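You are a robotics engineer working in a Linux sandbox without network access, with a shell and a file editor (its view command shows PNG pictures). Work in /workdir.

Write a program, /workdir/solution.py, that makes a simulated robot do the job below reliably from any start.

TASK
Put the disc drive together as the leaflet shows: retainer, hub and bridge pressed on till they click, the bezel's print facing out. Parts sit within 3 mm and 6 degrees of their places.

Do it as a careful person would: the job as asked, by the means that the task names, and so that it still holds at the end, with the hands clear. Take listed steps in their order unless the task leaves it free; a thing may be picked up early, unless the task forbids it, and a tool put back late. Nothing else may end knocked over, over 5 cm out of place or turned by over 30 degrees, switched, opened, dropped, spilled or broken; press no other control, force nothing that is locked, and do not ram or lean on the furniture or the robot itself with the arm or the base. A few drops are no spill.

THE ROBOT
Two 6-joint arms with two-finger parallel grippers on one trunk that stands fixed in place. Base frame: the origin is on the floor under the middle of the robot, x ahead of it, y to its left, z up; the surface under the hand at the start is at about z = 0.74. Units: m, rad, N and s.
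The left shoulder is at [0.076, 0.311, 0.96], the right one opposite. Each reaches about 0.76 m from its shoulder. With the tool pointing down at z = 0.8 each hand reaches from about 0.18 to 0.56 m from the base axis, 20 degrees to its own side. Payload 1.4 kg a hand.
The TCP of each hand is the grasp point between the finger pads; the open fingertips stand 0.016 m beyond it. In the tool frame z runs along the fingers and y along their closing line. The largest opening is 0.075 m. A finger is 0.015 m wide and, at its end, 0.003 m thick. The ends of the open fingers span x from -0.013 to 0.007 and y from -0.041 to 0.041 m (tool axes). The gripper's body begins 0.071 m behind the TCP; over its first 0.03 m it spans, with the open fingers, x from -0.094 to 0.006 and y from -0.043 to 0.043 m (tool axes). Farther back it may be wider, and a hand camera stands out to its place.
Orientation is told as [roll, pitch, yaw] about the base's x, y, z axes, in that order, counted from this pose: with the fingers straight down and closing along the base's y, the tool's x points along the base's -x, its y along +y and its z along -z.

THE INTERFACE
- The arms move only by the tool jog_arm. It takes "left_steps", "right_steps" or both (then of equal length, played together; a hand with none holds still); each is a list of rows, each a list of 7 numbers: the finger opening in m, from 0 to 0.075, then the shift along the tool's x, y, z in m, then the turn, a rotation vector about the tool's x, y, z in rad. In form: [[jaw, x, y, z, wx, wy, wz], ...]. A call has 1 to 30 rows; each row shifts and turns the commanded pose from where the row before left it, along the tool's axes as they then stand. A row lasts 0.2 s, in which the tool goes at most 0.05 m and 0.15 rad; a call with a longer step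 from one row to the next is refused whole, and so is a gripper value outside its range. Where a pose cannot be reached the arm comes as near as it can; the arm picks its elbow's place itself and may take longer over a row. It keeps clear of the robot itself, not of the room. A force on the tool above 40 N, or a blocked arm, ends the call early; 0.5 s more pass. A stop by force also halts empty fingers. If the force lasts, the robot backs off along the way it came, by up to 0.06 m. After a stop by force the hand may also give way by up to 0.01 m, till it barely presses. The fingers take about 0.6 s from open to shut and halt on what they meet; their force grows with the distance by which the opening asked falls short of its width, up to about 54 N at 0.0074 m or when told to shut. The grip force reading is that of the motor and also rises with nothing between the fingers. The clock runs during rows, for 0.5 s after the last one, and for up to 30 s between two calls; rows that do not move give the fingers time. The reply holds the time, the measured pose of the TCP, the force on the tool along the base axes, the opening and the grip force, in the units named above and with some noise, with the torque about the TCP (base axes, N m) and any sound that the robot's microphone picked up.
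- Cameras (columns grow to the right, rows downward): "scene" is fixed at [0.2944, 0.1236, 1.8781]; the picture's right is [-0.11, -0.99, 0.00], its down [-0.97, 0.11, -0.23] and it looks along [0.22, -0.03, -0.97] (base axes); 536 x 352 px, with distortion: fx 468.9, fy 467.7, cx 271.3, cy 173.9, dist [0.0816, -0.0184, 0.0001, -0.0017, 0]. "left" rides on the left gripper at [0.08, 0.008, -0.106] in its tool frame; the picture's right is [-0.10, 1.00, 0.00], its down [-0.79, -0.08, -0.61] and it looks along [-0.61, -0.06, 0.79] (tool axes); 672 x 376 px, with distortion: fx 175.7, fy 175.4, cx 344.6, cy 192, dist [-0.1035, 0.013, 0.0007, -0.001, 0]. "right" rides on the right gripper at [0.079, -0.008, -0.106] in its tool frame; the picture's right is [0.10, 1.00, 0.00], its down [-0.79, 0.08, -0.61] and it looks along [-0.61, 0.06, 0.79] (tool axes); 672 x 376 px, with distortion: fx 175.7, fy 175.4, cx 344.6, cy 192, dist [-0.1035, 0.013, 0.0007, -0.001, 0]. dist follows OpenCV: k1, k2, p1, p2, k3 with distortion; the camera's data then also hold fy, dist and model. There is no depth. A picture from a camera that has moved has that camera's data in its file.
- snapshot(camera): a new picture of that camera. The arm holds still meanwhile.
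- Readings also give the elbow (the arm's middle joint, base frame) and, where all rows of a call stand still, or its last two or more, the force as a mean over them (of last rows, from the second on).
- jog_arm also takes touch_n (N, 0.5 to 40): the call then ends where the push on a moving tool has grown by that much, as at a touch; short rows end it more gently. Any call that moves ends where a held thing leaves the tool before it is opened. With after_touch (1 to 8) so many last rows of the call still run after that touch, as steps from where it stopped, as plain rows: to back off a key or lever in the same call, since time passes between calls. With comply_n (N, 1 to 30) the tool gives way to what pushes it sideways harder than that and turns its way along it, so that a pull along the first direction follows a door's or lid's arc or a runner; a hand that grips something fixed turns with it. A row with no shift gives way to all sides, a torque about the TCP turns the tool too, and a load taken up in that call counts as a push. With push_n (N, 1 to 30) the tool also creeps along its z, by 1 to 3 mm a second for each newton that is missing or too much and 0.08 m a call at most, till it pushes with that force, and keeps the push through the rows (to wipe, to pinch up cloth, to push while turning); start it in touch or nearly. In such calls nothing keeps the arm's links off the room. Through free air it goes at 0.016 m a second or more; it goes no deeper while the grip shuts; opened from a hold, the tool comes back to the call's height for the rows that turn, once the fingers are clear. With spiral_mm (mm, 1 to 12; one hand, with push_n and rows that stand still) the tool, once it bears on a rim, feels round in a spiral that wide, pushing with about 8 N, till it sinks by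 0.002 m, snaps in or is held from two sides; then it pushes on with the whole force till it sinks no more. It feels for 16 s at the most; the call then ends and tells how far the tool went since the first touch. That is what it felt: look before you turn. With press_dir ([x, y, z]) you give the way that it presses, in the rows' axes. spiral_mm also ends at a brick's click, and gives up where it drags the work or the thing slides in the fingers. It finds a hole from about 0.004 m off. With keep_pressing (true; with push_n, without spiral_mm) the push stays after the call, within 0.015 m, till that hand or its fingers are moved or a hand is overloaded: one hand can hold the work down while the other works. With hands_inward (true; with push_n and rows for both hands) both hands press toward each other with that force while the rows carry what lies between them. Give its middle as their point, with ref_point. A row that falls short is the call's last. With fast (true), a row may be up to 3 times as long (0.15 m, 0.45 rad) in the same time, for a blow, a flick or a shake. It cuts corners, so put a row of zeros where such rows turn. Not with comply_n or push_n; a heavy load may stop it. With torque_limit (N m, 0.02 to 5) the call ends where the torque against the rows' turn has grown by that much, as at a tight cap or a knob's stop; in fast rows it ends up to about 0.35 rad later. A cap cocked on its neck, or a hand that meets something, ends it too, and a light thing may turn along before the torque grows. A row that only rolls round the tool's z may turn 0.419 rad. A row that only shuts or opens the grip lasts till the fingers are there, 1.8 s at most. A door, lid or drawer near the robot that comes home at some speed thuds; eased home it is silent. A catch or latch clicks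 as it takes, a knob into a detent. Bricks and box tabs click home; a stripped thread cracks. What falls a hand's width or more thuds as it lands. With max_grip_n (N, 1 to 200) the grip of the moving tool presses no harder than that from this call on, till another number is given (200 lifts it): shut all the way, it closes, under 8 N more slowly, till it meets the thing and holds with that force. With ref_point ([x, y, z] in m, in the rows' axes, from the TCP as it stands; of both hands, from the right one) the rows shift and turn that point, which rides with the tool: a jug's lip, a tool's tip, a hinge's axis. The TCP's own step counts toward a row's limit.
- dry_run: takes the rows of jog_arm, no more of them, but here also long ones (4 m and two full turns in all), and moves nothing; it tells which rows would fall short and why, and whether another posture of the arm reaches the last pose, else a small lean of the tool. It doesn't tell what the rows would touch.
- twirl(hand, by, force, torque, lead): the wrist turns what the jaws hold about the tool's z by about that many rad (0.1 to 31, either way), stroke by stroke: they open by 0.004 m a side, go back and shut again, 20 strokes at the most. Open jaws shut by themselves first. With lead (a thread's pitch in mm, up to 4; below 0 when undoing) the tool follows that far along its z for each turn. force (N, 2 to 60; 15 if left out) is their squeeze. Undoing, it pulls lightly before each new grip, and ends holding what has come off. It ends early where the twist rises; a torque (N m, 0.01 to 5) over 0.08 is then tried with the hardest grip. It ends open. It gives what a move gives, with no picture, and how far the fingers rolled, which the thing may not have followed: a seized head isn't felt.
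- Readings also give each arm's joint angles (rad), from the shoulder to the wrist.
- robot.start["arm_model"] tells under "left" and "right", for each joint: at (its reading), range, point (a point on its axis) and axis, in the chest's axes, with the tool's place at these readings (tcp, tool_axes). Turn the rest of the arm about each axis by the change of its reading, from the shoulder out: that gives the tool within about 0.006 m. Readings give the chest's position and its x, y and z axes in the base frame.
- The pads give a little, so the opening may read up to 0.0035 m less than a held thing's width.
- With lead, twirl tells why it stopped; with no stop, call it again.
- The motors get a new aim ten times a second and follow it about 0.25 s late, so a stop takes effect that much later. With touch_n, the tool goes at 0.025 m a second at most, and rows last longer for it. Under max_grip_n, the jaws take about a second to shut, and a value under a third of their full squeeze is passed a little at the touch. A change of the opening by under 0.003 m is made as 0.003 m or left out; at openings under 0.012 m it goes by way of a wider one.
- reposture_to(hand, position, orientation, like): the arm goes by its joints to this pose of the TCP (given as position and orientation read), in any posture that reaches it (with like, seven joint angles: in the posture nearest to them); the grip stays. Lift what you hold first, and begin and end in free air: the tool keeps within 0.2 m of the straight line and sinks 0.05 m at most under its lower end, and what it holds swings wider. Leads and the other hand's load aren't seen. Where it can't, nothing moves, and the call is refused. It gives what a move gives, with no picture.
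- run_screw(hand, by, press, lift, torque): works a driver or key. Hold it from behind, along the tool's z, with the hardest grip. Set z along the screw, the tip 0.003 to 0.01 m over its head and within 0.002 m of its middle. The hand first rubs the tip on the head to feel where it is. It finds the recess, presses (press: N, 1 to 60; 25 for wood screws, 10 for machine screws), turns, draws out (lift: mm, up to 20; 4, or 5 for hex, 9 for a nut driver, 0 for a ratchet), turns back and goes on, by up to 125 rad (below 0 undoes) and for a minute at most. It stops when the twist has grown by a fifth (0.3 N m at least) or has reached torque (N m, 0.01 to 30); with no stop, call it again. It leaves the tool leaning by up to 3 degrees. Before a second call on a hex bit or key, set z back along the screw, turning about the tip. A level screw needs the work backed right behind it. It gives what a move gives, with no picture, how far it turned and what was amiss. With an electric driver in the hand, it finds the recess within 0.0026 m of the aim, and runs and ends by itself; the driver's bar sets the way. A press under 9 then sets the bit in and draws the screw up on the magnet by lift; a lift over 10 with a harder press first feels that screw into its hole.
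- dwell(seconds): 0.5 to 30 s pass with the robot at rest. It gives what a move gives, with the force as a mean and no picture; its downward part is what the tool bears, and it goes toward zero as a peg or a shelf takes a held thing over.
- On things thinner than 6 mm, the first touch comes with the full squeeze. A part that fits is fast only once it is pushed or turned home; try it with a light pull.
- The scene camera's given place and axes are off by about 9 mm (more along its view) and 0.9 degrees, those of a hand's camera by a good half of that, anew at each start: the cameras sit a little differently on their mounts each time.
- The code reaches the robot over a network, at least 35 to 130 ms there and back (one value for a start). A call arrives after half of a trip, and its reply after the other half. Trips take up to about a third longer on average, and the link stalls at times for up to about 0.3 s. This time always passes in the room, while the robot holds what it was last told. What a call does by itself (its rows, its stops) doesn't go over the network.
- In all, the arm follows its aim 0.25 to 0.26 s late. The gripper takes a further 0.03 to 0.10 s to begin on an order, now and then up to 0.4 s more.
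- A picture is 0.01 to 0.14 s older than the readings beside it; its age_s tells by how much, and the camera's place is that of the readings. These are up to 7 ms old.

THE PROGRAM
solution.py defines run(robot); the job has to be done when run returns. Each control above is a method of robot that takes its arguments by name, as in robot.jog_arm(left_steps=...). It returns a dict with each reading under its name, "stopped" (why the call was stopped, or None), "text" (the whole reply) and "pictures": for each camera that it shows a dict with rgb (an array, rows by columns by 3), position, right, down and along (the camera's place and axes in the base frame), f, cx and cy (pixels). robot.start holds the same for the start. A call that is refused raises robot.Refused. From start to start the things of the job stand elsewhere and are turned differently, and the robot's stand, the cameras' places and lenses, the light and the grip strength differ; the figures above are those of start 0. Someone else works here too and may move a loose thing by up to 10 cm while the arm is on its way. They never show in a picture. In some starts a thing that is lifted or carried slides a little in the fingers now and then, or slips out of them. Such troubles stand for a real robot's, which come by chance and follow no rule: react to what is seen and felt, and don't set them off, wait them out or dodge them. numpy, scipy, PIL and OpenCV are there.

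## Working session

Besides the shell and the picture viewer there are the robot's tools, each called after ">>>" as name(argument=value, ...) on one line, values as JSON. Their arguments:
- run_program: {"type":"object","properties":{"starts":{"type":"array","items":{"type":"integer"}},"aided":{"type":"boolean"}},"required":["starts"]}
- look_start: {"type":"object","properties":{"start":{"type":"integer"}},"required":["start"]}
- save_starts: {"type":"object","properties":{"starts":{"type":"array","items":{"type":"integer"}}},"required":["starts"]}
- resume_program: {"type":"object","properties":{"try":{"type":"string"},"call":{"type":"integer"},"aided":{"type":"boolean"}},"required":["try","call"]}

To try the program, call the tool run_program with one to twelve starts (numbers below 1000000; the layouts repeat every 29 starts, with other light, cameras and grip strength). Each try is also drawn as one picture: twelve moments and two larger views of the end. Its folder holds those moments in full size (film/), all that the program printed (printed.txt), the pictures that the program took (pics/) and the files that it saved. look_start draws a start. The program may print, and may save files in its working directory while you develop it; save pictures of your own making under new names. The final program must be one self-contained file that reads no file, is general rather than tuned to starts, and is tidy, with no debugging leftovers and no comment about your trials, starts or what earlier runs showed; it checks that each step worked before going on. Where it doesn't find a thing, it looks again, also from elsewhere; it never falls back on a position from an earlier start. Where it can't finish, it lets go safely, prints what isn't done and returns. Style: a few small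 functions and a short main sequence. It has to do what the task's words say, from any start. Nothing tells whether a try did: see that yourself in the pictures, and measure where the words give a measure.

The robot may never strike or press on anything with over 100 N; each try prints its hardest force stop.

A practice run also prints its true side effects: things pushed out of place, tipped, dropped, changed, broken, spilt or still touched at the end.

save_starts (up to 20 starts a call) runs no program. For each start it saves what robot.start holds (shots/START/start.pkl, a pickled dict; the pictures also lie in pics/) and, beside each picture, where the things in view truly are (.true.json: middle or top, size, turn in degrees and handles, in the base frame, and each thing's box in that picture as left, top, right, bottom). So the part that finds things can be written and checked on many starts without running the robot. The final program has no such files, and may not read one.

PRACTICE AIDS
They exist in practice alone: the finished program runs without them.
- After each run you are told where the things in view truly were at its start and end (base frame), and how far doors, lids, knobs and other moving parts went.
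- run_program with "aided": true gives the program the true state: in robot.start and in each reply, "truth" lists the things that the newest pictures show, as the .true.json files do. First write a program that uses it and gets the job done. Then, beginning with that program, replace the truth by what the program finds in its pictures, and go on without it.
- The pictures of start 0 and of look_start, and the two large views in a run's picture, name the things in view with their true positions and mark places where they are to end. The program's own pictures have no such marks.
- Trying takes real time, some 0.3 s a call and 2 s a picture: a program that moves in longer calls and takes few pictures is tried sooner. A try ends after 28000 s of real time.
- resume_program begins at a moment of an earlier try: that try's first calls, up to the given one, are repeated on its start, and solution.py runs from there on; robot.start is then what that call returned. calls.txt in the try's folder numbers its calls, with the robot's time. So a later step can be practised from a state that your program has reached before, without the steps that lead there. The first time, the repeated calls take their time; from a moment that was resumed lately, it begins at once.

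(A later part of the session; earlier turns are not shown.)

```bash
cd /workdir && cat src/a_geo.py src/c_models.py src/c_parts.py src/d_arm.py
```

```text
"""Assemble the disc drive with two arms, guided by the hand cameras."""
import contextlib
import functools
import itertools
import re
from dataclasses import dataclass, replace

import cv2
import numpy as np
from scipy.spatial import ConvexHull
from scipy.spatial.transform import Rotation

MM = 1e-3
TABLE = 0.7405
norm = np.linalg.norm


# ---------------------------------------------------------------- poses (4 x 4 matrices)

def turn(v):
    return cv2.Rodrigues(np.array(v, float))[0]


def pose(p=(0, 0, 0), R=None):
    T = np.eye(4)
    T[:3, 3] = p
    if R is not None:
        T[:3, :3] = R
    return T


def inv(T):
    return pose(-T[:3, :3].T @ T[:3, 3], T[:3, :3].T)


def apply(T, points):
    return np.asarray(points, float) @ T[:3, :3].T + T[:3, 3]


def unit(v):
    return v / (norm(v, axis=-1, keepdims=True) + 1e-12)


def step(x):
    return pose(x[:3], turn(x[3:]))


def unstep(T):
    return np.r_[T[:3, 3], Rotation.from_matrix(T[:3, :3]).as_rotvec()]


def flat(x, y, z, yaw=0.0):
    return pose((x, y, z), turn((0, 0, yaw)))


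def up(height):
    return pose((0, 0, height))


def yaw_of(T):
    return np.arctan2(T[1, 0], T[0, 0])


def adjoint(T):
    """Turns a small step in the axes of T into one in the outer axes."""
    A = np.zeros((6, 6))
    A[:3, :3] = A[3:, 3:] = T[:3, :3]
    A[:3, 3:] = np.cross(T[:3, 3], T[:3, :3].T).T
    return A


def spread(xy, z, tilt, yaw):
    return np.diag([xy * MM, xy * MM, z * MM, tilt, tilt, yaw])
# ---------------------------------------------------------------- models of the parts and the gripper (mm)

BLACK, DARK, HOLE, ANY = (55, 52, 54), (45, 45, 45), (20, 20, 20), (np.nan,) * 3
STEEL, TIN, BRASS, MOTOR = (110, 110, 110), (125, 126, 128), (170, 145, 75), (130, 127, 108)
WHITE, SILVER, GREY, SLATE = (195, 195, 193), (160, 163, 163), (120, 124, 132), (78, 80, 84)
ORANGE, BLUE, RED, YELLOW = (178, 103, 45), (48, 100, 165), (168, 58, 52), (187, 156, 56)


def box(x0, x1, y0, y1, z0, z1, colour):
    return list(itertools.product((x0, x1), (y0, y1), (z0, z1))), colour


def lathe(x, y, rings, colour):
    angles = np.linspace(0, 2 * np.pi, 12 if rings[0][0] < 4 else 28, endpoint=False)
    return [(x + r * np.cos(a), y + r * np.sin(a), z) for a in angles for r, z in rings], colour


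def drum(x, y, z0, z1, r, colour):
    return lathe(x, y, [(r, z0), (r, z1)], colour)


def spot(x, y, z, r, colour):
    return drum(x, y, z - 0.5, z + 0.05, r, colour)


def pin(x, y, z0, z1):
    return lathe(x, y, [(1.5, z0), (1.5, z1 - 1.2), (0.6, z1)], STEEL)


def frame_shape():
    solids = [box(-74.5, 74.5, -106.6, 106.6, 0, 3.8, BLACK), box(-74.5, 74.5, 103.3, 106.6, 3.8, 21, BLACK),
              drum(-58.4, -56, 3.8, 10.2, 4.5, BRASS), box(43, 62.7, -70.8, -41, 3.8, 5, (45, 85, 50)),
              box(49.6, 56.8, -62.5, -49.2, 5, 9.7, WHITE)]
    for k in (-1, 1):
        solids += [box(71 * k, 74.5 * k, -106.6, 106.6, 3.8, 21, BLACK),
                   box(62 * k, 74.5 * k, -7.8, 19.4, 3.8, 45.8, BLACK),
                   box(58 * k, 71 * k, -106.6, -102.6, 3.8, 21, BLACK),
                   box(58 * k, 71 * k, -91.1, -87.1, 3.8, 21, BLACK),
                   pin(68 * k, 6, 45.8, 54), pin(40 * k, -10, 3.8, 22), pin(40 * k, 80, 3.8, 22)]
    for x, boss, tip in ((-36, 5, 20), (-10, 9.8, 25), (19, 14.5, 36)):
        solids += [drum(x, -56, 3.8, boss, 5, BLACK), pin(x, -56, boss, tip)]
    return Shape(*solids)


def deck_shape():
    solids = [box(-50, 50, -55, 55, 0, 2.6, TIN), drum(0, -29, 2.6, 14, 12, MOTOR), pin(0, -29, 14, 22),
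              box(-15.5, 15.5, 2, 33.5, 2.6, 16.4, SLATE), box(-8, 8, 9.3, 25.3, 16.4, 17.4, BLACK),
              spot(0, 17.3, 17.4, 3, BLUE), box(-8, 8, 33.5, 51, 2.6, 2.9, (170, 105, 45)),
              ([(35 + x, z, 7 + y) for x, y, z in drum(0, 0, 5, 27, 5, None)[0]], MOTOR)]
    for k in (-1, 1):
        solids += [spot(40 * k, y, 2.6, 2.8, ANY) for y in (-45, 45)]
        solids += [box(16.9 * k, 22.1 * k, y - 2.6, y + 2.6, 2.6, 10, (35, 35, 35)) for y in (-8.9, 50.2)]
    return Shape(*solids)


def gear_shape(radius, colour):
    return Shape(drum(0, 0, 0, 4, radius, colour), drum(0, 0, 4, 14, 7.2, colour), spot(0, 0, 14, 2.2, HOLE))


def damper_shape(colour):
    return Shape(lathe(0, 0, [(6, 0), (7, 1.2), (7, 9.5), (6, 10.7)], colour), spot(0, 0, 10.7, 2.2, HOLE))


@functools.cache
def gripper_shape(opening, mirror):
    """The fingers and their rail in the tool's axes."""
    half, solids = opening / MM / 2, []
    for k in (-1, 1):
        root = (5.02, -94, 3.91, 23.98, -68.01) if k == mirror else (5.75, -94, 3.91, 25.27, -61.13)
        cuts = [(5.32, -6.86, 0.17, 2.92, 15.5), (4.31, -24.29, 0.12, 7.6, -8.08),
                (6.03, -67.14, 3.85, 23.39, -50.97), root]
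        rings = [[(x - 0.49 * k * mirror, k * (y + half), z + 0.61 * k * mirror) for x in (x0, x1) for y in (y0, y1)]
                 for x0, x1, y0, y1, z in cuts]
        solids += [(a + b, DARK) for a, b in zip(rings, rings[1:])]
    return Shape(*solids, box(-27, 5, mirror * (half - 35), mirror * (half + 5), -68, -63.2, DARK),
                 box(-21.7, 4.3, mirror * (half - 35), mirror * (half - 5), -79, -68, DARK),
                 box(-14.9, -2.9, -mirror * 37.9, mirror * 42, -80.7, -69.7, DARK))


@functools.cache
def hand_points(opening, mirror):
    """Points that have to stay in free air: on the hand and on its camera's line of sight."""
    fingers, sight = gripper_shape(opening, mirror), np.linspace((14, 0, -4), (75, 0, -95), 12) * MM
    ends = fingers.points[fingers.points[:, 2] > -0.04]
    return np.vstack([np.unique(fingers.corners, axis=0), ends[::3], fingers.points[::25], PALM.points[::12],
                      CAMERA.points[::6], sight])


FRAME, DECK = frame_shape(), deck_shape()
RETAINER = Shape(lathe(0, 0, [(6.3, 0), (7, 10), (6, 11)], RED))
HUB = Shape(drum(0, 0, 0, 9, 14, (68, 68, 68)), lathe(0, 0, [(7.5, 9), (5, 13)], BRASS))
CLAMP = Shape(drum(0, 0, 8, 16.5, 15.8, WHITE), drum(0, 0, 0, 8, 9, (120, 120, 115)), spot(0, 0, 16.5, 9, ANY))
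BRIDGE = Shape(box(-75, 75, -19, 19, 0, 7.5, SLATE), spot(0, 0, 7.5, 11, ANY),
               spot(-68, 0, 7.5, 2.3, HOLE), spot(68, 0, 7.5, 2.3, HOLE))
BEZEL = Shape((box(-70, 70, -5, 5, 1.5, 26.5, ANY)[0] + box(-70, 70, -4.2, 4.2, 0, 28, ANY)[0], SILVER),
              box(41, 55, -5.1, -4, 8.5, 13.5, (80, 150, 230)))
LYING = pose((0, 14 * MM, 5 * MM), turn((np.pi / 2, 0, 0)))
TOPPLED = Shape((apply(LYING, BEZEL.hulls[0]) / MM, SILVER))
PALM = Shape(box(-85, -16, -46, 46, -100, -73, DARK), box(-16, -8, -46, 46, -100, -86, DARK),
             drum(-44, 0, -170, -93, 31, DARK))
CAMERA = Shape(box(64, 100, -22, 22, -130, -92, DARK), box(-15, 64, -10, 10, -135, -105, DARK))
ROUND, ACROSS, ALONG = tuple(np.arange(24) * np.pi / 12), (0, np.pi), (np.pi / 2, -np.pi / 2)
ASKEW = np.add.outer(ACROSS, (0, -0.2, 0.2, -0.4, 0.4)).ravel()


@dataclass
class Hold:
    point: tuple                 # where the fingertips go (mm)
    width: float                 # what lies between them (mm)
    yaws: tuple = ROUND
    rests: bool = True           # whether the fingertips rest on something there
    leans: tuple = (0,)          # how far the closing line may slope
    gape: float = 16             # how much wider the fingers open (mm)


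@dataclass(eq=False)
class Part:
    name: str
    shape: Shape
    seat: tuple                  # its place in the frame (mm)
    depth: float                 # how far it slides down there (mm)
    holds: list                  # the first is the one for seating it
    turns: int = 0               # in how many yaws it fits; 0 for a round part
    clicks: bool = False
    hole: float = 0              # the height of the dark hole in its top (mm)
    pose: np.ndarray = None      # where it was last seen
    gripped: np.ndarray = None   # its pose in the tool's axes as it was felt
    in_hand: np.ndarray = None   # its pose in the tool's axes while it is held
    in_frame: np.ndarray = None  # its pose in the frame's axes once it is mounted

    @property
    def radius(self):
        return norm(self.shape.corners[:, :2], axis=1).max()

    def spread(self, xy, z, tilt, yaw):
        return spread(xy, z, tilt, yaw if self.turns else 1e-4)


STANCES = {BEZEL: [Hold((x, 0, 0), 10, ACROSS, leans=np.arange(-8, 9) / 10, gape=40) for x in (0, -45, 45)],
           TOPPLED: [Hold((x, 0, 0), 28, ASKEW, gape=22) for x in (-50, 50)]}


def frame_part():
    return Part('frame', FRAME, (0, 0, 0), 0, [Hold((x, 6, 27), 12.5, ALONG, False) for x in (-68.3, 68.3)]
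                + [Hold((x, 6, 25), 27, ACROSS, False) for x in (-68.3, 68.3)], 1)


def leaflet():
    """The parts in the order of the leaflet's steps."""
    small, pinion = [Hold((0, 0, 0), 14)], [Hold((0, 0, 4), 14)]
    deck = [Hold((0, 17.7, 2.6), 30, ACROSS), Hold((0, -29, 2.6), 24)]
    bridge = [Hold((x, 0, 0), 38, ACROSS) for x in (0, -45, 45)] + [Hold((x, 0, 0), 65, ALONG) for x in (-43, 43)]
    blue, orange = damper_shape(BLUE), damper_shape(ORANGE)
    return [Part('blue damper', blue, (-40, 80, 4), 18, small, hole=10.7),
            Part('blue damper', blue, (40, 80, 4), 18, small, hole=10.7),
            Part('orange damper', orange, (-40, -10, 4), 18, small, hole=10.7),
            Part('orange damper', orange, (40, -10, 4), 18, small, hole=10.7),
            Part('white gear', gear_shape(17, WHITE), (-36, -56, 5), 15, pinion, hole=14),
            Part('yellow gear', gear_shape(19, YELLOW), (-10, -56, 10), 15, pinion, hole=14),
            Part('grey gear', gear_shape(22, GREY), (19, -56, 15), 21, pinion, hole=14),
            Part('retainer', RETAINER, (19, -56, 29), 7, small, clicks=True),
            Part('deck', DECK, (0, 35, 15), 7, deck, 1),
            Part('hub', HUB, (0, 6, 29), 8, [Hold((0, 0, 0), 28)], clicks=True),
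            Part('bridge', BRIDGE, (0, 6, 46), 8, bridge, 2, clicks=True),
            Part('clamp', CLAMP, (0, 6, 46), 8, [Hold((0, 0, 9), 32, rests=False)]),
            Part('bezel', BEZEL, (0, -97, 4), 17, STANCES[BEZEL], 1)]
# ---------------------------------------------------------------- one arm

JOINTS = [0, 1, 3, 4, 5, 6]
SHOULDER, ELBOW = 1, 2
DOWN = np.diag([-1.0, 1, -1])
TIP = np.array([-0.5, 0, 15.5]) * MM
WIDE = 0.075
STIFFNESS = np.array([80, 80, 80, 10, 10, 10])
LEAST_STEP = np.array([5, 7, 12, 0.8, 0.8, 1.5]) * 1e-3
# Why joints rest off their aim: friction, friction for each metre of lever, the same two for sag, an offset of the tool
DRAG = np.array([[10, 11, 16, 17, 15, 15], [0, 42, 13, 23, 0, 0], [0, 4, 0, -4, 0, 0], [0, -20, 0, 0, 0, 0], [0] * 6]) * 1e-3
DRAG_DOUBT, DRAG_DRIFT = np.repeat([[2, 0, 4, 0, 2], [0.3, 0, 0.4, 0, 0.2]], 6, axis=1) * 1e-3


class Trouble(Exception):
    """A step did not work out."""


class Arm:
    """Kinematics and joint moves. self.error holds the joint offsets and the shift of the arm's foot."""

    def __init__(self, robot, side, start):
        model, chest = start['arm_model'][side], np.array(start['chest position'])
        self.robot, self.side, self.mirror = robot, side, 1 if side == 'left' else -1
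        self.zero, self.limits = np.array(model['at'])[JOINTS], np.array(model['range'])[JOINTS] + [0.05, -0.05]
        self.limits[ELBOW, 0] = 0.45
        self.pivots, self.axes = np.array(model['point'])[JOINTS] + chest, unit(np.array(model['axis'])[JOINTS])
        self.home = pose(model['tcp'] + chest, Rotation.from_matrix(np.transpose(model['tool_axes'])).as_matrix())
        square = np.array([0, 0, 1, 1, 1, 0]) * np.pi / 2
        self.home, self.axes, self.pivots = self.chain(square)
        self.zero, self.error, self.slack, self.held = square, np.zeros(12), np.eye(4), None
        self.drag, self.drag_cov = DRAG.ravel(), np.diag(DRAG_DOUBT ** 2)
        self.read(start)
        self.aim, self.jaw, self.clicks, self.gain = self.q, WIDE, 0, 1.0
        self.usual = self.inverse(pose((0.4, 0.15 * self.mirror, 0.85), DOWN))

    def read(self, reply):
        self.q = np.array(reply[self.side + '_joint angles'])[JOINTS]
        self.width = reply[self.side + '_grip_width']
        self.force = np.array(reply[self.side + '_wrist_force'])  # DEV

    def listen(self, reply):
        self.clicks += len(re.findall('snap\\b|click', reply['text']))
        if re.findall('heard', reply['text']): log('  HEARD', reply['text'][:30].split(), traceback.extract_stack()[-2].name)  # DEV
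        return reply

    def chain(self, q):
        T, axes, pivots = np.eye(4), [], []
        for axis, pivot, angle in zip(self.axes, self.pivots, q - self.zero):
            axes.append(T[:3, :3] @ axis)
            pivots.append(apply(T, pivot))
            R = turn(axis * angle)
            T = T @ pose(pivot - R @ pivot, R)
        return T @ self.home, np.array(axes), np.array(pivots)

    def forward(self, q):
        return self.chain(q)[0]

    def jacobian(self, q):
        """How the fingertips shift and turn with each joint."""
        T, axes, pivots = self.chain(q)
        return np.c_[np.cross(axes, apply(T, TIP) - pivots), axes].T

    def inverse(self, goals):
        """Joint angles for one pose or many; out of reach, the elbow comes out stretched beyond its limit."""
        wrist = np.r_[self.pivots[5, :2], self.pivots[4, 2]]
        motion = goals @ inv(self.home)
        x, y, z = (motion[..., :3, :] @ np.r_[wrist, 1] - self.pivots[0]).T
        swing = np.arctan2(y, x)
        level = (motion[..., 0, :3] + 1j * motion[..., 1, :3]).T * np.exp(-1j * swing)
        pitch, sway = np.arctan2(level[2].real, motion[..., 2, 2]), -np.arcsin(np.clip(level[2].imag, -1, 1))
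        foot, upper, fore, hand = np.diff([*self.pivots[:4], wrist], axis=0) @ [1, 0, 1j]
        span = np.hypot(x, y) + 1j * z - foot - hand * np.exp(-1j * pitch)
        bend = (abs(span) ** 2 - abs(upper) ** 2 - abs(fore) ** 2) / (2 * abs(upper * fore))
        elbow = np.angle(fore / upper) + np.arccos(np.clip(bend, -1, 1))
        shoulder = np.angle((upper + fore * np.exp(-1j * elbow)) / span)
        turns = [swing, shoulder, elbow, pitch - shoulder - elbow, sway, np.arctan2(level[0].imag, level[1].imag)]
        return self.zero + np.sign(self.axes.sum(1)) * np.transpose(turns)

    def footing(self, error):
        drift = self.forward(self.usual)[:3, 3] - self.forward(self.usual + error[:6])[:3, 3]
        return pose(self.pivots[0] + drift) @ step(error[6:]) @ pose(-self.pivots[0])

    def true_pose(self, q, error):
        return self.footing(error) @ self.forward(q + error[:6])

    @property
    def tool(self):
        """Where the tool truly is; self.slack is what the latest picture added to the readings."""
        return self.true_pose(self.q, self.error) @ self.slack

    def solve(self, goals):
        """The joint readings at which the tool truly is at a pose, or at each of many."""
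        return self.inverse(inv(self.footing(self.error)) @ goals @ inv(self.slack)) - self.error[:6]

    def margin(self, q):
        """How far the joints stay from their limits."""
        return np.minimum(q - self.limits[:, 0], self.limits[:, 1] - q).min(-1)

    def rows(self, aims):
        poses = [self.forward(q) for q in (self.aim, *aims)]
        return {self.side + '_steps': [[float(self.jaw), *unstep(inv(A) @ B).tolist()] for A, B in zip(poses, poses[1:])]}

    def allows(self, aims):
        """Whether the robot's own body leaves room for these joint aims."""
        return 'fall short' not in self.listen(self.robot.dry_run(**self.rows(aims)))['text']

    def play(self, aims, **options):
        """Send joint aims, one a row."""
        path = [self.aim]
        for q in np.clip(aims, *(self.limits + [-0.045, 0.045]).T):
            way = unstep(inv(self.forward(path[-1])) @ self.forward(q))
            path += list(np.linspace(path[-1], q, int(max(norm(way[:3]) / 0.046, norm(way[3:]) / 0.142)) + 2)[1:])
        for first in range(1, len(path), 30):
            part = path[first:first + 30]
            if not self.allows(part):
                raise Trouble('the arm would meet the robot')
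            reply = self.listen(self.robot.jog_arm(**self.rows(part), **options))
            self.read(reply)
            self.aim = self.q if reply['stopped'] else part[-1]
            heard(self, reply, part)  # DEV
            if reply['stopped']:
                raise Trouble(reply['stopped'])

    def drag_terms(self, q, signs):
        J = self.jacobian(q)
        return np.hstack([np.diag(v * k) for v in (signs, np.ones(6)) for k in (1, -J[2])] + [np.linalg.inv(J)])

    def aim_for(self, q, signs):
        """The aim that brings the joints to q when they turn in these directions; with zeros, they are unstrained."""
        return q + self.drag_terms(q, np.array(signs)) @ self.drag

    def learn_drag(self, aim, signs):
        H = self.drag_terms(self.q, signs)[signs != 0]
        miss = (aim - self.q)[signs != 0] - H @ self.drag
        S = H @ self.drag_cov @ H.T + (H[:, 24:27] @ H[:, 24:27].T * 0.6 + 7 * np.eye(len(H))) * 1e-6
        K = self.drag_cov @ H.T @ np.linalg.inv(S * max(1, miss @ np.linalg.solve(S, miss) / (2 * len(H) + 1)))
        self.drag = self.drag + K @ miss
        self.drag_cov = self.drag_cov - K @ H @ self.drag_cov + np.diag(DRAG_DRIFT ** 2)

    def follow(self, path):
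        """Go along joint positions in free air. The last row takes the strain off, so that nothing creeps on."""
        ways = np.diff([self.q, *path], axis=0).round(6)
        aims = [self.aim_for(q, np.sign(way)) for q, way in zip(path, ways)]
        self.play(np.where(ways.any(0), aims + aims[-1:] * 2 + [self.aim_for(path[-1], np.zeros(6))], self.ease()))
        self.learn_drag(aims[-1], np.sign(ways[-1]) * (ways[-1] * np.sign(ways.sum(0)) > LEAST_STEP / 4))
        log('   moved', len(path), ways.sum(0) * 1e3, 'left', (path[-1] - self.q) * 1e3, self.jacobian(self.q)[:3] @ (path[-1] - self.q) * 1e3)  # DEV

    def ease(self):
        """The present aim, less any strain."""
        slack = self.aim_for(self.q, np.zeros(6))
        return np.where(abs(self.aim - slack) < 0.008, self.aim, slack)

    def share(self, way, still):
        """The same motion of the fingertips, as nearly as it goes with some joints left still."""
        J = self.jacobian(self.q + way / 2) * np.array([1, 1, 0.05 if still[SHOULDER] else 1, 0.02, 0.02, 0.1])[:, None]
        return np.linalg.lstsq(J * ~still, J @ way, rcond=1e-9)[0] * ~still

    def glide(self, *goals, pace=0.012):
        """Go along straight lines through poses nearby."""
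        poses = [self.tool]
        for goal in goals:
            way = unstep(inv(poses[-1]) @ goal)
            n = int(max(norm(way[:3]) / pace, norm(way[3:]) / 0.1)) + 1
            poses += [poses[-1] @ step(way * (i + 1) / n) for i in range(n)]
        path = self.solve(poses[1:])
        if self.margin(path[-1]) < -0.02:
            raise Trouble('out of reach')
        still = abs(path - self.q).max(0) < LEAST_STEP
        self.follow([self.q + self.share(q - self.q, still) for q in path])

    def travel(self, goal):
        """Go by the joints to a pose, the fingertips never below the straight line."""
        end = self.solve(goal)
        if self.margin(end) < -0.02:
            raise Trouble('out of reach')
        speed = self.jacobian((self.q + end) / 2) @ (end - self.q)
        n = int(max(norm(speed[:3]) / 0.035, norm(speed[3:]) / 0.13)) + 1
        height = lambda q: apply(self.forward(q), TIP)[2]
        path = []
        for t in np.r_[np.arange(0.5, n), n] / n:
            q = self.q + t * (end - self.q)
            sag = (1 - t) * height(self.q) + t * height(end) - height(q)
            q[SHOULDER] += max(sag, 0) / min(self.jacobian(q)[2, SHOULDER], -0.1)
            path.append(q)
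        self.follow(path)

    def grip(self, jaw, strained=False, **options):
        self.jaw = min(jaw, WIDE)
        for _ in range(2):
            with contextlib.suppress(Trouble):
                return self.play([self.aim if strained else self.ease()] * (3 if jaw else 8), **options)
```

```bash
cd /workdir && cat src/e_table.py src/f_cell.py src/h_move.py
```

```text
# ---------------------------------------------------------------- maps of the table

GRAIN = 2 * MM
CELLS = np.dstack([*np.mgrid[0.15:0.87:GRAIN, -0.56:0.56:GRAIN], np.full((360, 560), TABLE)])
LEVELS = np.r_[4:60:4, 120] * MM
BARE, MAT = np.full(3, 0.6), np.array([0.25, 0.37, 0.31])


def cell_of(points):
    index = np.clip((points[..., :2] - CELLS[0, 0, :2]) / GRAIN + 0.5, 0, np.subtract(CELLS.shape[:2], 1))
    return np.int32(index[..., 0]), np.int32(index[..., 1])


def disc(radius):
    return cv2.getStructuringElement(cv2.MORPH_ELLIPSE, (2 * round(radius / GRAIN) + 1,) * 2)


def from_above(view, height=0.0, things=()):
    """A picture laid onto a level plane over the table, and how well it shows each cell."""
    Q = apply(inv(view.pose) @ up(height), CELLS)
    seen, sight = view.colours(Q, view.among(things))
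    sharpness = (view.pose[2, 3] - TABLE) * 0.09 / norm(Q, axis=2) ** 3
    return seen, cv2.erode(np.uint8(sight), disc(4 * MM)) * np.clip(sharpness - 0.15, 0, 1)


def white_balance(view):
    seen, weight = from_above(view)
    return BARE / np.median(seen[(weight > 0) & (abs(CELLS[..., :2] - [0.31, 0]) < [0.06, 0.2]).all(2)], axis=0)


def blend(layers, feature, doubt):
    """The weighted mean of a feature of pictures seen from above."""
    total = sum(np.atleast_3d(feature(seen)) * weight[..., None] for seen, weight in layers)
    return np.float32(total / (doubt + sum(weight for _, weight in layers))[..., None])


def patches(mask, least):
    """The outlines of the patches in a map that are larger than some area."""
    mask = cv2.morphologyEx(np.uint8(mask), cv2.MORPH_OPEN, disc(4 * MM))
    outlines = cv2.findContours(mask, cv2.RETR_EXTERNAL, cv2.CHAIN_APPROX_SIMPLE)[0]
    return [outline for outline in outlines if cv2.contourArea(outline) * GRAIN ** 2 > least]


def gap_to(mask):
    return np.minimum(cv2.distanceTransform(np.uint8(mask == 0), cv2.DIST_L2, 5) * GRAIN - GRAIN / 2, 1)


class Table:
    """Where other people's things stand to either side, and where the mat's rim runs."""

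    def __init__(self, views=(), things=()):
        self.taken, self.rim = np.zeros((2, *CELLS.shape[:2]), np.uint8)
        if views:
            layers = [from_above(view, 0, things) for view in views]
            match = lambda seen: np.maximum(likeness(seen, BARE, 0.09), likeness(seen, MAT, 0.09))
            foreign = blend(layers, lambda seen: match(seen) < 0.35, 0.01)[..., 0] > 0.7
            green = blend(layers, lambda seen: likeness(seen, MAT, 0.07) > 0.6, 0.01)[..., 0] > 0.5
            cv2.fillPoly(self.taken, patches(foreign & (CELLS[..., 0] < 0.78), 0.006), 1)
            cv2.polylines(self.rim, [cv2.convexHull(outline) for outline in patches(green, 0.01)], True, 1)
            for side in self.taken[:, 200::-1], self.taken[:, -200:]:
                np.maximum.accumulate(side, axis=1, out=side)

    def sides(self):
        return self.taken | self.taken.any(0)

    def room(self):
        """How far each cell is from where nothing should be put down."""
        beside = ~self.rim.any(0) & (abs(CELLS[..., 1]) > 0.15)
        return np.min([gap_to(self.sides()) - 0.04, 1.5 * gap_to(self.rim), gap_to(beside)], axis=0)


class Relief:
    """The heights of what stands on the table, as distance maps layer by layer."""

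    def __init__(self, things, taken=0):
        heights = np.zeros(CELLS.shape[:2], np.float32)
        for hull in sorted((apply(T, hull) for shape, T in things for hull in shape.hulls), key=lambda h: h[:, 2].max()):
            cv2.fillConvexPoly(heights, cv2.convexHull(np.c_[cell_of(hull)[::-1]]), hull[:, 2].max() - TABLE)
        self.gaps = np.dstack([gap_to((heights > level - 2 * MM) | taken) for level in LEVELS])

    def clearance(self, points):
        above = np.maximum(points[..., 2:] - TABLE - LEVELS, 0)
        return np.hypot(np.maximum(self.gaps[cell_of(points)], 0), above).min(-1)
# ---------------------------------------------------------------- both arms, their cameras and the frame

PLAY = np.array([3, 3, 4, 5, 5, 4]) * 1e-3


class Cell:
    """Keeps the frame's pose and both arms' reading errors in one Kalman filter."""

    def __init__(self, robot, start):
        self.robot = robot
        self.arms = [Arm(robot, side, start) for side in ('left', 'right')]
        sigma = [0.015, 0.02, 0.02, 0.05, 0.04, 0.03] + [0.005] * 3 + [0.008] * 3
        self.cov = np.diag(np.square(sigma * 2 + [0] * 6))
        self.frame, self.parts, self.table = frame_part(), leaflet(), Table()
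        self.rng, self.whim = np.random.default_rng(0), 0.0
        for arm in self.arms:
            picture = start['pictures'][arm.side]
            axes = np.transpose([picture[k] for k in ('right', 'down', 'along')])
            arm.mount = inv(arm.forward(arm.q)) @ pose(picture['position'], Rotation.from_matrix(axes).as_matrix())
            view = View(picture)
            view.pose = arm.mount
            T, quality, _ = locate(view, gripper_shape(arm.width, arm.mirror), np.eye(4),
                                   adjoint(arm.mount) @ spread(3, 6, 0.0055, 0.0055), tries=12, good=0.6)
            arm.mount = inv(T) @ arm.mount
            log('mount', arm.side, quality, unstep(T) * 1e3)  # DEV

    def scene(self, but=None):
        """Shape and pose of everything that is known."""
        for arm in self.arms:
            if arm.held:
                arm.held.pose = arm.tool @ arm.held.in_hand
        for part in self.parts:
            if part.in_frame is not None:
                part.pose = self.frame.pose @ part.in_frame
        return [(p.shape, p.pose) for p in [self.frame, *self.parts] if p is not but and p.pose is not None]

    def unmounted(self):
        return [part for part in self.parts if part.in_frame is None]

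    def loose(self):
        return [part for part in self.unmounted() if part.pose is not None]

    def relief(self, but=None):
        return Relief(self.scene(but), self.table.taken)

    def jostle(self):
        """The frame may have been pushed a little."""
        self.cov[24:, 24:] += spread(1.5, 0.05, 0.0005, 0.012) ** 2

    def frame_moved(self, by):
        self.frame.pose = flat(*self.frame.pose[:2, 3], TABLE, yaw_of(self.frame.pose))
        self.cov[24:] = self.cov[:, 24:] = 0
        self.cov[24:, 24:] = spread(by, 0.5, 0.004, by / 150) ** 2

    def look(self, arm, track=False):
        reply = arm.listen(self.robot.snapshot(camera=arm.side))
        view = View(reply['pictures'][arm.side], arm.gain)
        view.truth = reply.get('truth')  # DEV
        view.arm, view.q, arm.slack = arm, arm.q, np.eye(4)
        view.hand = [(shape, inv(arm.mount)) for shape in (gripper_shape(arm.width, arm.mirror), PALM)]
        view.pose = arm.tool @ arm.mount
        view.quality = track and self.track(view)
        arm.slack = inv(arm.tool) @ view.pose @ inv(arm.mount)
        record(self, arm, view)  # DEV
        return view

    def track(self, view, guess=None):
        """Fit the frame in a picture and learn from it."""
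        arm = view.arm
        own = slice(0, 12) if arm is self.arms[0] else slice(12, 24)
        view.pose = arm.true_pose(view.q, arm.error) @ arm.mount
        seen = lambda error: inv(arm.true_pose(view.q, error) @ arm.mount) @ self.frame.pose
        expect = inv(seen(arm.error))
        H = np.c_[np.zeros((6, 24)), np.eye(6)]
        H[:, own] = np.transpose([unstep(expect @ seen(arm.error + 1e-5 * e)) * 1e5 for e in np.eye(12)])
        loose = H[:, own][:, :6] * PLAY
        S = H @ self.cov @ H.T + loose @ loose.T + spread(0.5, 0.5, 0.002, 0.002) ** 2
        guess, others, fits = self.frame.pose if guess is None else guess, self.scene(but=self.frame), []
        for width in (1.5, 5):
            if not fits or fits[0][1] < 0.45:
                fits.append(locate(view, FRAME, guess, np.linalg.cholesky(S) * width, others, tries=3))
        T, quality, cov = fits[-1] if fits[-1][1] > fits[0][1] + 0.08 else fits[0]
        if quality < (0.3 if arm.held else 0.42):
            return 0
        miss, in_camera = unstep(inv(self.frame.pose) @ T), inv(view.pose) @ T
        S = S + 4 * cov
        odd = miss @ np.linalg.solve(S, miss)
        K = self.cov @ H.T @ np.linalg.inv(S * max(1, odd / 15))
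        change, self.cov = K @ miss, self.cov - K @ H @ self.cov
        for i, each in enumerate(self.arms):
            each.error = each.error + change[12 * i:12 * i + 12]
        self.frame.pose = self.frame.pose @ step(change[24:])
        view.pose = self.frame.pose @ inv(in_camera)
        view.odd = odd  # DEV
        return quality
# ---------------------------------------------------------------- careful moves

SAFE, HIGH = TABLE + 0.08, TABLE + 0.165


def raised(arm, tool, height):
    """A pose above the tool's with the fingertips at that height, drawn back and leant as far as the reach needs."""
    tip = apply(tool, TIP)
    out = unit((tip - arm.pivots[0]) * [1, 1, 0])
    top = np.r_[tip[:2], height]
    ways = sorted(itertools.product(np.arange(0, 0.2, 0.005), np.arange(0, 0.5, 0.05)), key=lambda w: w[0] + 0.3 * w[1])
    for back, lean in ways:
        T = pose(top - back * out, turn(lean * np.cross(out, (0, 0, 1)))) @ pose(-tip) @ tool
        if arm.margin(arm.solve(T)) > 0.04:
            return T
    raise Trouble('out of reach')


def rise(arm, height=SAFE):
    now = apply(arm.tool, TIP)[2]
    if now < height - 0.01:
        arm.glide(raised(arm, arm.tool, min(now + 0.028, height)), raised(arm, arm.tool, height))


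def go_over(cell, arm, tool, height=SAFE):
    """Send the other hand aside and go above a pose, high enough to clear what lies on the way."""
    for other in cell.arms:
        if other is not arm and not other.held:
            park(other)
    relief, load = cell.relief(but=arm.held), hand_points(0.05, arm.mirror)
    if arm.held:
        load = np.r_[load, apply(arm.held.in_hand, arm.held.shape.points[::5])]
    for level in np.arange(height, HIGH + 0.11, 0.02):
        start = raised(arm, arm.tool, max(level, apply(arm.tool, TIP)[2]))
        path = np.linspace(arm.solve(start), arm.solve(raised(arm, tool, level)), 20)
        if min(relief.clearance(apply(arm.true_pose(q, arm.error), load)).min() for q in path) > 0.02:
            break
    rise(arm, level)
    arm.travel(raised(arm, tool, level))


def park(arm):
    aside = flat(0.26, 0.42 * arm.mirror, HIGH + 0.02, 0.3 * arm.mirror) @ pose(R=DOWN)
    if norm(arm.tool[:3, 3] - aside[:3, 3]) > 0.05:
        rise(arm, HIGH)
        arm.travel(aside)


def line_up(arm, measure, tolerance, span, hover=0.0):
    """Bring the tool to where a turn of the shoulder alone lowers it onto the measured goal; returns how far."""
    for attempt in range(16):
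        way = arm.solve(measure()) - arm.q
        J = arm.jacobian(arm.q)
        way = arm.share(way, (abs(way) < 2 * LEAST_STEP) & [True, False, True, False, False, False])
        height, gap = -J[2, SHOULDER] * way[SHOULDER], -J[2] @ way
        way[SHOULDER] = 0
        off = J @ way
        level = abs(height - hover) < max(3 * MM, -J[2, SHOULDER] * LEAST_STEP[SHOULDER])
        log('  line_up', attempt, 'height', height * 1e3, 'off', off * 1e3)  # DEV
        if level and norm(off[:2]) + span * abs(off[5]) < tolerance * (1 + attempt / 8):
            return height
        if gap < hover - 4.5 * MM:
            way, height, level = 0 * way, gap, False
        way[SHOULDER] = 0 if level else (hover - height) / J[2, SHOULDER]
        arm.follow([arm.q + way * (abs(way) >= LEAST_STEP)])
    raise Trouble('the hand does not settle')


def sink(arm, depth):
    """Lower the tool by the shoulder alone, the wrist ready to give way; returns how far it fell short."""
    start, way = arm.q, np.zeros(6)
    drop = -arm.jacobian(start)[2]
    way[SHOULDER] = depth / drop[SHOULDER]
    signs = [0, 1, 0, -0.4, 0, 0]
    aim = np.where(signs, arm.aim_for(start + way, signs), arm.ease())
    arm.play([aim - way * t for t in (0.75, 0.5, 0.25, 0, 0)])
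    short = depth - drop @ (arm.q - start)
    log('  sink', depth * 1e3, 'short', short * 1e3, (arm.q - start) * 1e3)  # DEV
    return short


def touch_down(arm, height):
    """Sink until something bears the hand."""
    for depth in (height + 6 * MM, 8 * MM, 8 * MM):
        if sink(arm, depth) > 4.5 * MM:
            return
    raise Trouble('the hand met nothing')


def slide(arm, goal):
    """Move the fingertips along the table; the shoulder goes first and keeps them down."""
    end = arm.solve(goal)
    signs = np.sign(end - arm.q)
    signs[SHOULDER] = 1.3
    first, aim = arm.ease(), arm.aim_for(end, signs)
    first[SHOULDER] = aim[SHOULDER]
    arm.play([*np.linspace(first, aim, 7), aim])


def press(arm, force):
    """Push straight down with about that force."""
    way = -force * arm.jacobian(arm.q)[2] / STIFFNESS
    aim = arm.aim_for(arm.q + way, np.sign(way) * [0, 1, 1, 0, 0, 0])
    start = arm.q  # DEV
    with contextlib.suppress(Trouble):
        arm.play([*np.linspace(arm.ease(), aim, 6)[1:], aim, aim])
    log('  press', force, arm.force, arm.jacobian(arm.q) @ (arm.q - start) * 1e3, arm.clicks)  # DEV
    arm.play([(arm.aim + arm.ease()) / 2, arm.ease()])
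```

```bash
cd /workdir && cat src/i_handle.py src/j_find.py
```

```text
# ---------------------------------------------------------------- taking, seating and putting down

def tip_height(arm):
    """The height of the fingertips' lowest corner."""
    half = arm.width / 2 + 1.5 * MM
    return apply(arm.tool, list(itertools.product((-6.9 * MM, 5.3 * MM), (-half, half), TIP[2:])))[:, 2].min()


def squared(in_hand, grasp):
    """What the closing pads make of a part's pose in the hand."""
    closing = in_hand[:3, :3] @ turn((0, 0, -grasp.skew)) @ unit(grasp.tool[:3, 1] * [1, 1, 0])
    axis = np.cross(closing, (0, 1, 0))
    middle = apply(in_hand, np.add(grasp.hold.point, (0, 0, 0 if grasp.lean else 5)) * MM)
    return pose(middle * [1, 0, 1], turn(unit(axis) * np.arcsin(norm(axis)))) @ pose(-middle) @ in_hand


class Target:
    """Follows the point where a part is to be held. A picture tells its bearing, a touch its height."""

    def __init__(self, cell, part, grasp):
        self.cell, self.part, self.grasp = cell, part, grasp
        self.point, self.eye = np.array(grasp.hold.point) * MM, None
        self.cov, self.touched = np.zeros((3, 3)), False

    def learn(self, miss, noise, yaw):
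        gain = self.cov @ np.linalg.inv(self.cov + noise)
        self.part.pose = flat(*apply(self.part.pose, self.point) + gain @ miss, yaw) @ pose(-self.point)
        self.cov = self.cov - gain @ self.cov

    def sight(self, height=0.0):
        """Take a picture; returns the tool's goal, that much higher."""
        part, view = self.part, self.cell.look(self.grasp.arm)
        eye = view.pose[:3, 3]
        drift = 6 if self.eye is None else 0.025 * norm(eye - self.eye) / MM
        self.cov, self.eye = self.cov + np.diag(np.hypot(0.4, [drift, drift, drift / 3]) * MM) ** 2, eye
        middle = np.r_[self.point[:2], part.shape.hulls[0][:, 2].max()]
        ray = unit(middle - apply(inv(part.pose), eye))
        B = part.spread(1.2 + drift, 1.2 + drift, 0.008, 0.015 + drift / 200)
        B[:3, :3] -= drift * MM * np.outer(ray, ray)
        T, quality, _ = locate(view, part.shape, part.pose, B, self.cell.scene(but=part), tries=3)
        log('  spot', part.name, quality, unstep(inv(part.pose) @ T) * 1e3, 'z', (part.pose[2, 3] - TABLE) * 1e3, tilted(view, part))  # DEV
        if quality < 0.19:
            raise Trouble(f'the {part.name} is not where it was')
        ray = unit(apply(T, middle) - eye)
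        self.learn(apply(T - part.pose, middle), (0.4 * MM) ** 2 * np.eye(3) + 0.01 * np.outer(ray, ray), yaw_of(T))
        return up(height) @ part.pose @ self.grasp.tool

    def touch(self):
        miss = tip_height(self.grasp.arm) - apply(self.part.pose, self.point)[2]
        log('  touched', miss * 1e3, 'z', (self.part.pose[2, 3] + miss - TABLE) * 1e3, 'r', norm((self.grasp.arm.tool[:3, 3] - self.grasp.arm.pivots[0])[:2]), np.sqrt(np.diag(self.cov)) * 1e3)  # DEV
        if abs(miss) > 8.5 * MM:
            raise Trouble(f'the fingers land on the {self.part.name}')
        if miss < 2 * MM or not self.touched:
            self.learn(np.array([0, 0, miss]), np.diag([1, 1, 0.1 * MM]) ** 2, yaw_of(self.part.pose))
        self.touched = True


def reach_for(cell, part, grasp):
    """Bring the open fingers around a part. Leaning fingers land short and slide in, lest they topple it."""
    arm, target = grasp.arm, Target(cell, part, grasp)
    clear = part.shape.corners[:, 2].max() - target.point[2] + 10 * MM
    short = pose(-15 * MM * bool(grasp.lean) * grasp.tool[1, 2] * part.pose[:3, 1])
    arm.jaw = grasp.opening
    go_over(cell, arm, part.pose @ grasp.tool, max(SAFE, apply(part.pose, target.point)[2] + clear + 0.04))
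    arm.glide(short @ target.sight(clear), pace=0.02)
    line_up(arm, lambda: short @ target.sight(clear), 3 * MM, 0.03)
    arm.glide(short @ part.pose @ grasp.tool @ up(-8 * MM))
    if not grasp.hold.rests:
        line_up(arm, target.sight, 1.5 * MM, 0.02)
        return
    for attempt in range(4):
        touch_down(arm, line_up(arm, lambda: short @ target.sight(), 1.2 * MM, 0.02, hover=7 * MM))
        target.touch()
        if grasp.lean:
            slide(arm, target.sight())
        off = apply(inv(arm.tool) @ target.sight(), TIP) - TIP
        log('  around', off * 1e3)  # DEV
        if norm(off * [1, 0.6, 1]) < (2.7 + 0.7 * attempt + 2 * (grasp.hold.yaws is not ROUND)) * MM:
            return
    raise Trouble(f'the fingers do not get around the {part.name}')


def take(cell, part, grasp):
    """Grip a part. Leaning fingers close slowly, so that they stay down on the table and tip the part between them."""
    arm = grasp.arm
    reach_for(cell, part, grasp)
    tool = arm.tool
    if grasp.lean:
        sink(arm, grasp.opening / 2 * abs(np.sin(grasp.lean)))
        for jaw in np.arange(grasp.opening, 0.012, -0.006)[1:]:
            arm.grip(jaw, strained=True)
    arm.grip(0, strained=bool(grasp.lean), max_grip_n=45 if part.turns or part.clicks else 25)
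    part.gripped = part.in_hand = squared(inv(arm.tool if grasp.lean else tool) @ part.pose, grasp)
    log('  gripped', arm.width * 1e3, grasp.hold.width, 'at', part.in_hand[:3, 3] * 1e3, (apply(arm.tool - tool, TIP)) * 1e3)  # DEV
    if not -4 < arm.width / MM - grasp.hold.width < 3 + 15 * abs(grasp.lean):
        raise Trouble('the fingers missed the ' + part.name)
    arm.held = part


def check_hold(cell, arm, view):
    """Measure where the part sits between the fingers."""
    part = arm.held
    if arm.width < 4 * MM:
        raise Trouble(f'the {part.name} slipped out')
    snug = part.spread(2, 0.3, 0.02, 0.02) if part.turns else part.spread(1.5, 0.01, 1e-4, 0)
    slid = adjoint(inv(part.gripped)) @ np.diag([1.5 * MM, 0.5 * MM, 6 * MM, 0.01, 0.1 if part.turns else 0.01, 0.01])
    (T, score), (elsewhere, rival) = (examine(view, part.shape, arm.tool @ part.gripped, B, cell.scene(but=part), 2)
                                      for B in (snug, slid))
    if rival > 1.4 * score + 0.03:
        log('  SLID', score, rival, unstep(inv(arm.tool @ part.gripped) @ elsewhere) * 1e3)  # DEV
        T, part.gripped = elsewhere, inv(arm.tool) @ elsewhere
    T1 = T  # DEV
    T = on_hole(view, T, part.hole)
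    log('  hold', score, unstep(inv(arm.tool @ part.gripped) @ T) * 1e3, 'hole', (inv(arm.tool) @ T - inv(arm.tool) @ T1)[:2, 3] * 1e3, versus(cell, view, part, T))  # DEV
    part.in_hand = inv(arm.tool) @ T


def seat_part(cell, arm, seat):
    """Thread the held part onto its seat. Where it lands on top instead, that tells its distance from the camera."""
    part, clicks = arm.held, arm.clicks
    entry = lambda height=0: cell.frame.pose @ seat @ up(part.depth * MM + height) @ inv(part.in_hand)
    sunk = lambda: (entry() - arm.tool)[2, 3]

    def measure():
        view = cell.look(arm, track=True)
        if not view.quality:
            raise Trouble('the frame is out of sight')
        check_hold(cell, arm, view)
        return entry()

    go_over(cell, arm, entry(), max(SAFE, apply(entry(0.03), TIP)[2]))
    arm.glide(up(7 * MM) @ measure())
    felt = part.in_hand[2, 3]
    for attempt in range(10):
        aside = pose(np.r_[cell.rng.normal(0, 0.7 * MM, 2), 0] * (attempt > 2))
        tolerance, span = (0.6 * MM, part.radius) if part.turns else (0.4 * MM, 0)
        height = line_up(arm, lambda: aside @ measure(), tolerance, span, hover=5 * MM)
        if sink(arm, height + 7 * MM) > 3 * MM:
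            sink(arm, 8 * MM)
        cell.jostle()
        measure()
        log(' SUNK', attempt, sunk() * 1e3, unstep(inv(cell.frame.pose @ seat) @ arm.tool @ part.in_hand) * 1e3)  # DEV
        if sunk() > 3 * MM:
            return push_home(arm, measure, clicks)
        ray = (part.in_hand - arm.mount)[:3, 3]
        amended = pose(ray * sunk() / (arm.tool[2, :3] @ ray)) @ part.in_hand
        if sunk() < -4.5 * MM or abs(amended[2, 3] - felt) > 7 * MM:
            break
        part.gripped = part.in_hand = amended
    raise Trouble(f'the {part.name} does not go on')


def push_home(arm, measure, clicks):
    """Slide the held part down to its stop and press it there; measure() gives the tool's pose at the entry."""
    part = arm.held
    left = lambda: (arm.tool - measure())[2, 3] + part.depth * MM
    for _ in range(3):
        home = up(-part.depth * MM) @ measure()
        if (arm.tool - home)[2, 3] < (5 if part.clicks else 3) * MM:
            break
        arm.glide(home, pace=0.005)
    for force in (10, 16, 23, 29) if part.clicks else (3,):
        press(arm, force)
        if arm.clicks > clicks:
            break
    log(' HOME', arm.clicks - clicks, left() * 1e3)  # DEV
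    if arm.clicks == clicks and abs(left()) > (3.5 if part.holds[0].rests else 5.5) * MM:
        raise Trouble(f'the {part.name} does not go home')


def let_go(cell, arm, by):
    cell.scene()
    arm.held = None
    arm.grip(min(arm.width + by, 0.075))
    rise(arm, max(SAFE, apply(arm.tool, TIP)[2] + 0.04))


def put_down(cell, arm, places, costs):
    part = arm.held
    cost, place = best_place(cell.relief(but=part), arm, inv(part.in_hand), places, costs)
    if not np.isfinite(cost):
        raise Trouble(f'there is no room for the {part.name}')
    log('  PUT', cost, place[:2, 3])  # DEV
    go_over(cell, arm, place @ inv(part.in_hand), max(SAFE, apply(place @ inv(part.in_hand), TIP)[2] + 0.06))
    check_hold(cell, arm, cell.look(arm))
    tool = place @ inv(part.in_hand)
    arm.glide(up(8 * MM) @ tool)
    touch_down(arm, (arm.tool - tool)[2, 3])
    let_go(cell, arm, 16 * MM)
    part.pose = flat(*part.pose[:2, 3], TABLE, yaw_of(part.pose))
# ---------------------------------------------------------------- finding the parts

SEEN = 0.12  # the least score of a part that counts as found
LOOKOUTS = np.array([(0.36, 0.08, 0, -0.4), (0.6, 0.09, -0.7, -0.35), (0.48, 0.19, -0.2, -0.2),
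                     (0.62, 0.3, -0.6, 0), (0.36, 0.3, 0, 0)])  # x, y, pitch and yaw of the left hand


def edge_directions(seen):
    """Each cell's edge direction as a double angle, saturating with the contrast."""
    gx, gy = np.gradient(np.sqrt(seen), axis=(0, 1))
    xx, yy, xy = (gx * gx).sum(2), (gy * gy).sum(2), (gx * gy).sum(2)
    return np.dstack([xx - yy, 2 * xy]) / (xx + yy + 0.02 ** 2)[..., None]


def templates(corners, yaw):
    """Filters for the edge directions and for the inside of a convex outline."""
    size = int(norm(corners[:, :2], axis=1).max() / GRAIN) + 4
    outline = cv2.convexHull(np.int32(16 * (apply(flat(0, 0, 0, yaw), corners)[:, 1::-1] / GRAIN + size)))
    mask = cv2.fillConvexPoly(np.zeros((2 * size + 1,) * 2, np.float32), outline, 1, shift=4)
    slope = np.dstack(np.gradient(cv2.GaussianBlur(mask, (0, 0), 0.7))).reshape(-1, 2)
    edge = ((slope @ [1, 1j]) ** 2 * rarity(unit(slope), norm(slope, axis=1))).reshape(mask.shape)
    return edge.real / abs(edge).sum(), edge.imag / abs(edge).sum(), mask / mask.sum()


def candidates(views, part, things, count, allowed=1):
    """The poses at which the outline and colour of a part's main solid match the pictures best."""
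    corners, paint, yaws = part.shape.hulls[0], part.shape.solids[0][3], np.arange(0, np.pi, 0.05) if part.turns else [0]
    layers = [from_above(view, corners[:, 2].max(), things) for view in views]
    features = blend(layers, lambda seen: np.dstack([edge_directions(seen), likeness(seen, paint, 0.12)]), 0.1)
    scores = []
    for yaw in yaws:
        a, b, colour = (cv2.filter2D(features[..., i], -1, kernel, borderType=cv2.BORDER_CONSTANT)
                        for i, kernel in enumerate(templates(corners, yaw)))
        scores.append((a + b) * (0.1 + colour) * allowed)
    best, which = np.max(scores, 0), np.argmax(scores, 0)
    for _ in range(count):
        at = np.unravel_index(best.argmax(), best.shape)
        candidates.score = best[at]  # DEV
        yield flat(*CELLS[at], yaws[which[at]])
        cv2.circle(best, (int(at[1]), int(at[0])), int(abs(corners).max() / GRAIN / 2) + 3, 0, -1)


def stands_out(views, shape, T, things, axis):
    """How much the pictures change at both ends, or both sides, of a long part; the edge of a mat or a sheet runs on."""
    way = np.eye(3)[axis]
    reach = shape.corners[:, axis].max() + (np.r_[-7:-2, 4:9] if axis else np.r_[-12:-3:2, 4:13:2]) * MM
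    points = shape.skin[:200] * (1 - way) + np.outer(np.r_[reach, -reach], way)[:, None]
    change, total = 50, 100
    for view in views:
        Q = apply(inv(view.pose) @ T, points)
        seen, sight = view.colours(Q, view.among([(shape, T)]))
        sight &= view.colours(2 * Q, view.among(things))[1]
        d = np.diff(np.log(seen.reshape(2, 2, 5, -1, 3).mean(2) + 0.05), axis=1)[:, 0]
        weight = sight.reshape(2, 10, -1).all(1) / norm(Q.mean((0, 1))) ** 2
        change += (weight * -np.expm1(-0.5 * ((d.mean(2) / 0.12) ** 2 + d.var(2) / 0.015 ** 2))).sum(1)
        total += weight.sum(1)
    return min(change / total)


def rate(views, part, guess, things):
    """How surely a part lies near a guess, going by all pictures, and its pose there."""
    fits = []
    for view in views:
        weight = resemblance(view, part.shape, guess, things)[1]
        if weight > 0.15:
            T, score = examine(view, part.shape, guess, part.spread(2.5, 0.01, 1e-4, 0.02), things)
            fits.append((weight, score, unstep(inv(guess) @ T)))
    if not fits:
        return 0.0, guess
    weights, scores, ways = map(np.array, zip(*fits))
    way = np.average(ways, axis=0, weights=weights * scores ** 2 + 1e-9)
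    score, T = weights @ scores / (weights.sum() + 0.2), guess @ step(way * [1, 1, 0, 0, 0, 1])
    if part.shape in STANCES and score > SEEN:
        score *= min(stands_out(views, part.shape, T, things, axis) for axis in (0, 1))
    return score, T


def blue_mark(views, T, things):
    """Above zero if the bezel's mark is seen where this pose has it, below if it is seen to be missing."""
    z, x = np.mgrid[3:20, 36:61]
    votes = 0.0
    for view in views:
        eye = apply(inv(T), view.pose[:3, 3]) - [0.048, 0, 0.011]
        seen, sight = view.colours(apply(inv(view.pose) @ T, np.dstack([x, 0 * x - 5, z]) * MM), view.among(things))
        size = -eye[1] / (eye @ eye)
        if sight.mean() > 0.9 and size > 0:
            blue = cv2.blur(np.log((seen[..., 2] + 0.05) / (seen[..., :2].max(2) + 0.05)), (7, 3)).max()
            blue_mark.seen.append((round(size, 1), round(float(blue), 2)))  # DEV
            votes += size ** 2 * np.clip(blue - 0.07, -0.08, 0.12)
    return votes


blue_mark.seen = []  # DEV


def find_frame(cell, views):
    """Search the table for the frame, and set both arms' readings right by it."""
    frame, fits = cell.frame, []
    guesses = [guess @ flat(0, 0, 0, yaw) for guess in candidates(views, frame, [], 3) for yaw in ACROSS]
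    for guess in guesses + [frame.pose] * (frame.pose is not None):
        mounted = [(part.shape, guess @ part.in_frame) for part in cell.parts if part.in_frame is not None]
        for view in sorted(views, key=lambda view: resemblance(view, FRAME, guess, [])[1])[-4:]:
            fits.append((*locate(view, FRAME, guess, spread(8, 8, 0.05, 0.06), mounted, tries=3)[:2], view))
    *_, (_, second, _), (T, _, best) = sorted(fits, key=lambda fit: fit[1])
    log('FRAME', [round(fit[1] * 100) for fit in fits])  # DEV
    if second < 0.45:
        raise Trouble('the frame is not to be seen')
    frame.pose = T
    cell.frame_moved(30)
    cell.track(best, T)
    for view in views:
        if view is not best:
            view.quality = cell.track(view)
    for view in views:
        view.pose = view.arm.true_pose(view.q, view.arm.error) @ view.arm.mount


def covers(part, T):
    """Whether a place lies within a part's outline."""
    return part.pose is not None and (abs(inv(part.pose) @ T)[:2, 3] < part.shape.corners.max(0)[:2] + 4 * MM).all()


def claim_places(cell, views, kinds):
    """Give each part of these kinds the likeliest place that no other part has a better claim to."""
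    things, allowed, claims = cell.scene(), 1 - cv2.erode(cell.table.sides(), disc(0.01)), []
    for kind in kinds:
        for guess in candidates(views, kind, things, 12 if kind.turns else 8, allowed):
            ways = ACROSS if kind.shape in (DECK, BEZEL) else [0]
            claims += [(*rate(views, kind, guess @ flat(0, 0, 0, yaw), things), kind) for yaw in ways]
    claim_places.claims = claims  # DEV
    for score, T, kind in sorted(claims, key=lambda claim: -claim[0]):
        part = next((part for part in cell.parts if part.name == kind.name and part.pose is None), None)
        if part and score > SEEN and not any(covers(other, T) for other in cell.loose()):
            part.pose, part.shape, part.holds = T, kind.shape, kind.holds
            part.score = score  # DEV


def find_parts(cell, views):
    """Find the loose parts; the bezel, which looks much like the table, comes last."""
    *others, bezel = cell.unmounted()
    for part in *others, bezel:
        part.pose = None
    cell.table = Table(views, cell.scene())
    claim_places(cell, views, {part.name: part for part in others}.values())
    for left, right in itertools.combinations(cell.loose(), 2):
        if left.name == right.name and left.pose[1, 3] < right.pose[1, 3]:
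            left.pose, right.pose = right.pose, left.pose
    claim_places(cell, views, [replace(bezel, shape=shape, holds=holds) for shape, holds in STANCES.items()])
    if bezel.pose is not None and bezel.shape is BEZEL:
        ways = [bezel.pose @ flat(0, 0, 0, yaw) for yaw in ACROSS]
        bezel.pose = max(ways, key=lambda T: blue_mark(views, T, cell.scene(but=bezel)))


def survey(cell):
    """Look over the table with both hands; after a setback, from other places."""
    views = []
    for arm in cell.arms:
        for x, y, pitch, yaw in LOOKOUTS - min(cell.whim, 1) * cell.rng.uniform(0, [0.05, 0.05, 0.1, 0.2], LOOKOUTS.shape):
            tips = flat(x, y * arm.mirror, HIGH, yaw * arm.mirror)
            go_over(cell, arm, tips @ pose(R=turn((0, pitch, 0)) @ DOWN) @ pose(-TIP), HIGH)
            if np.isscalar(arm.gain):
                arm.gain = white_balance(cell.look(arm))
            views.append(cell.look(arm))
    find_frame(cell, views)
    find_parts(cell, views)
    surveyed(cell, views)  # DEV
```

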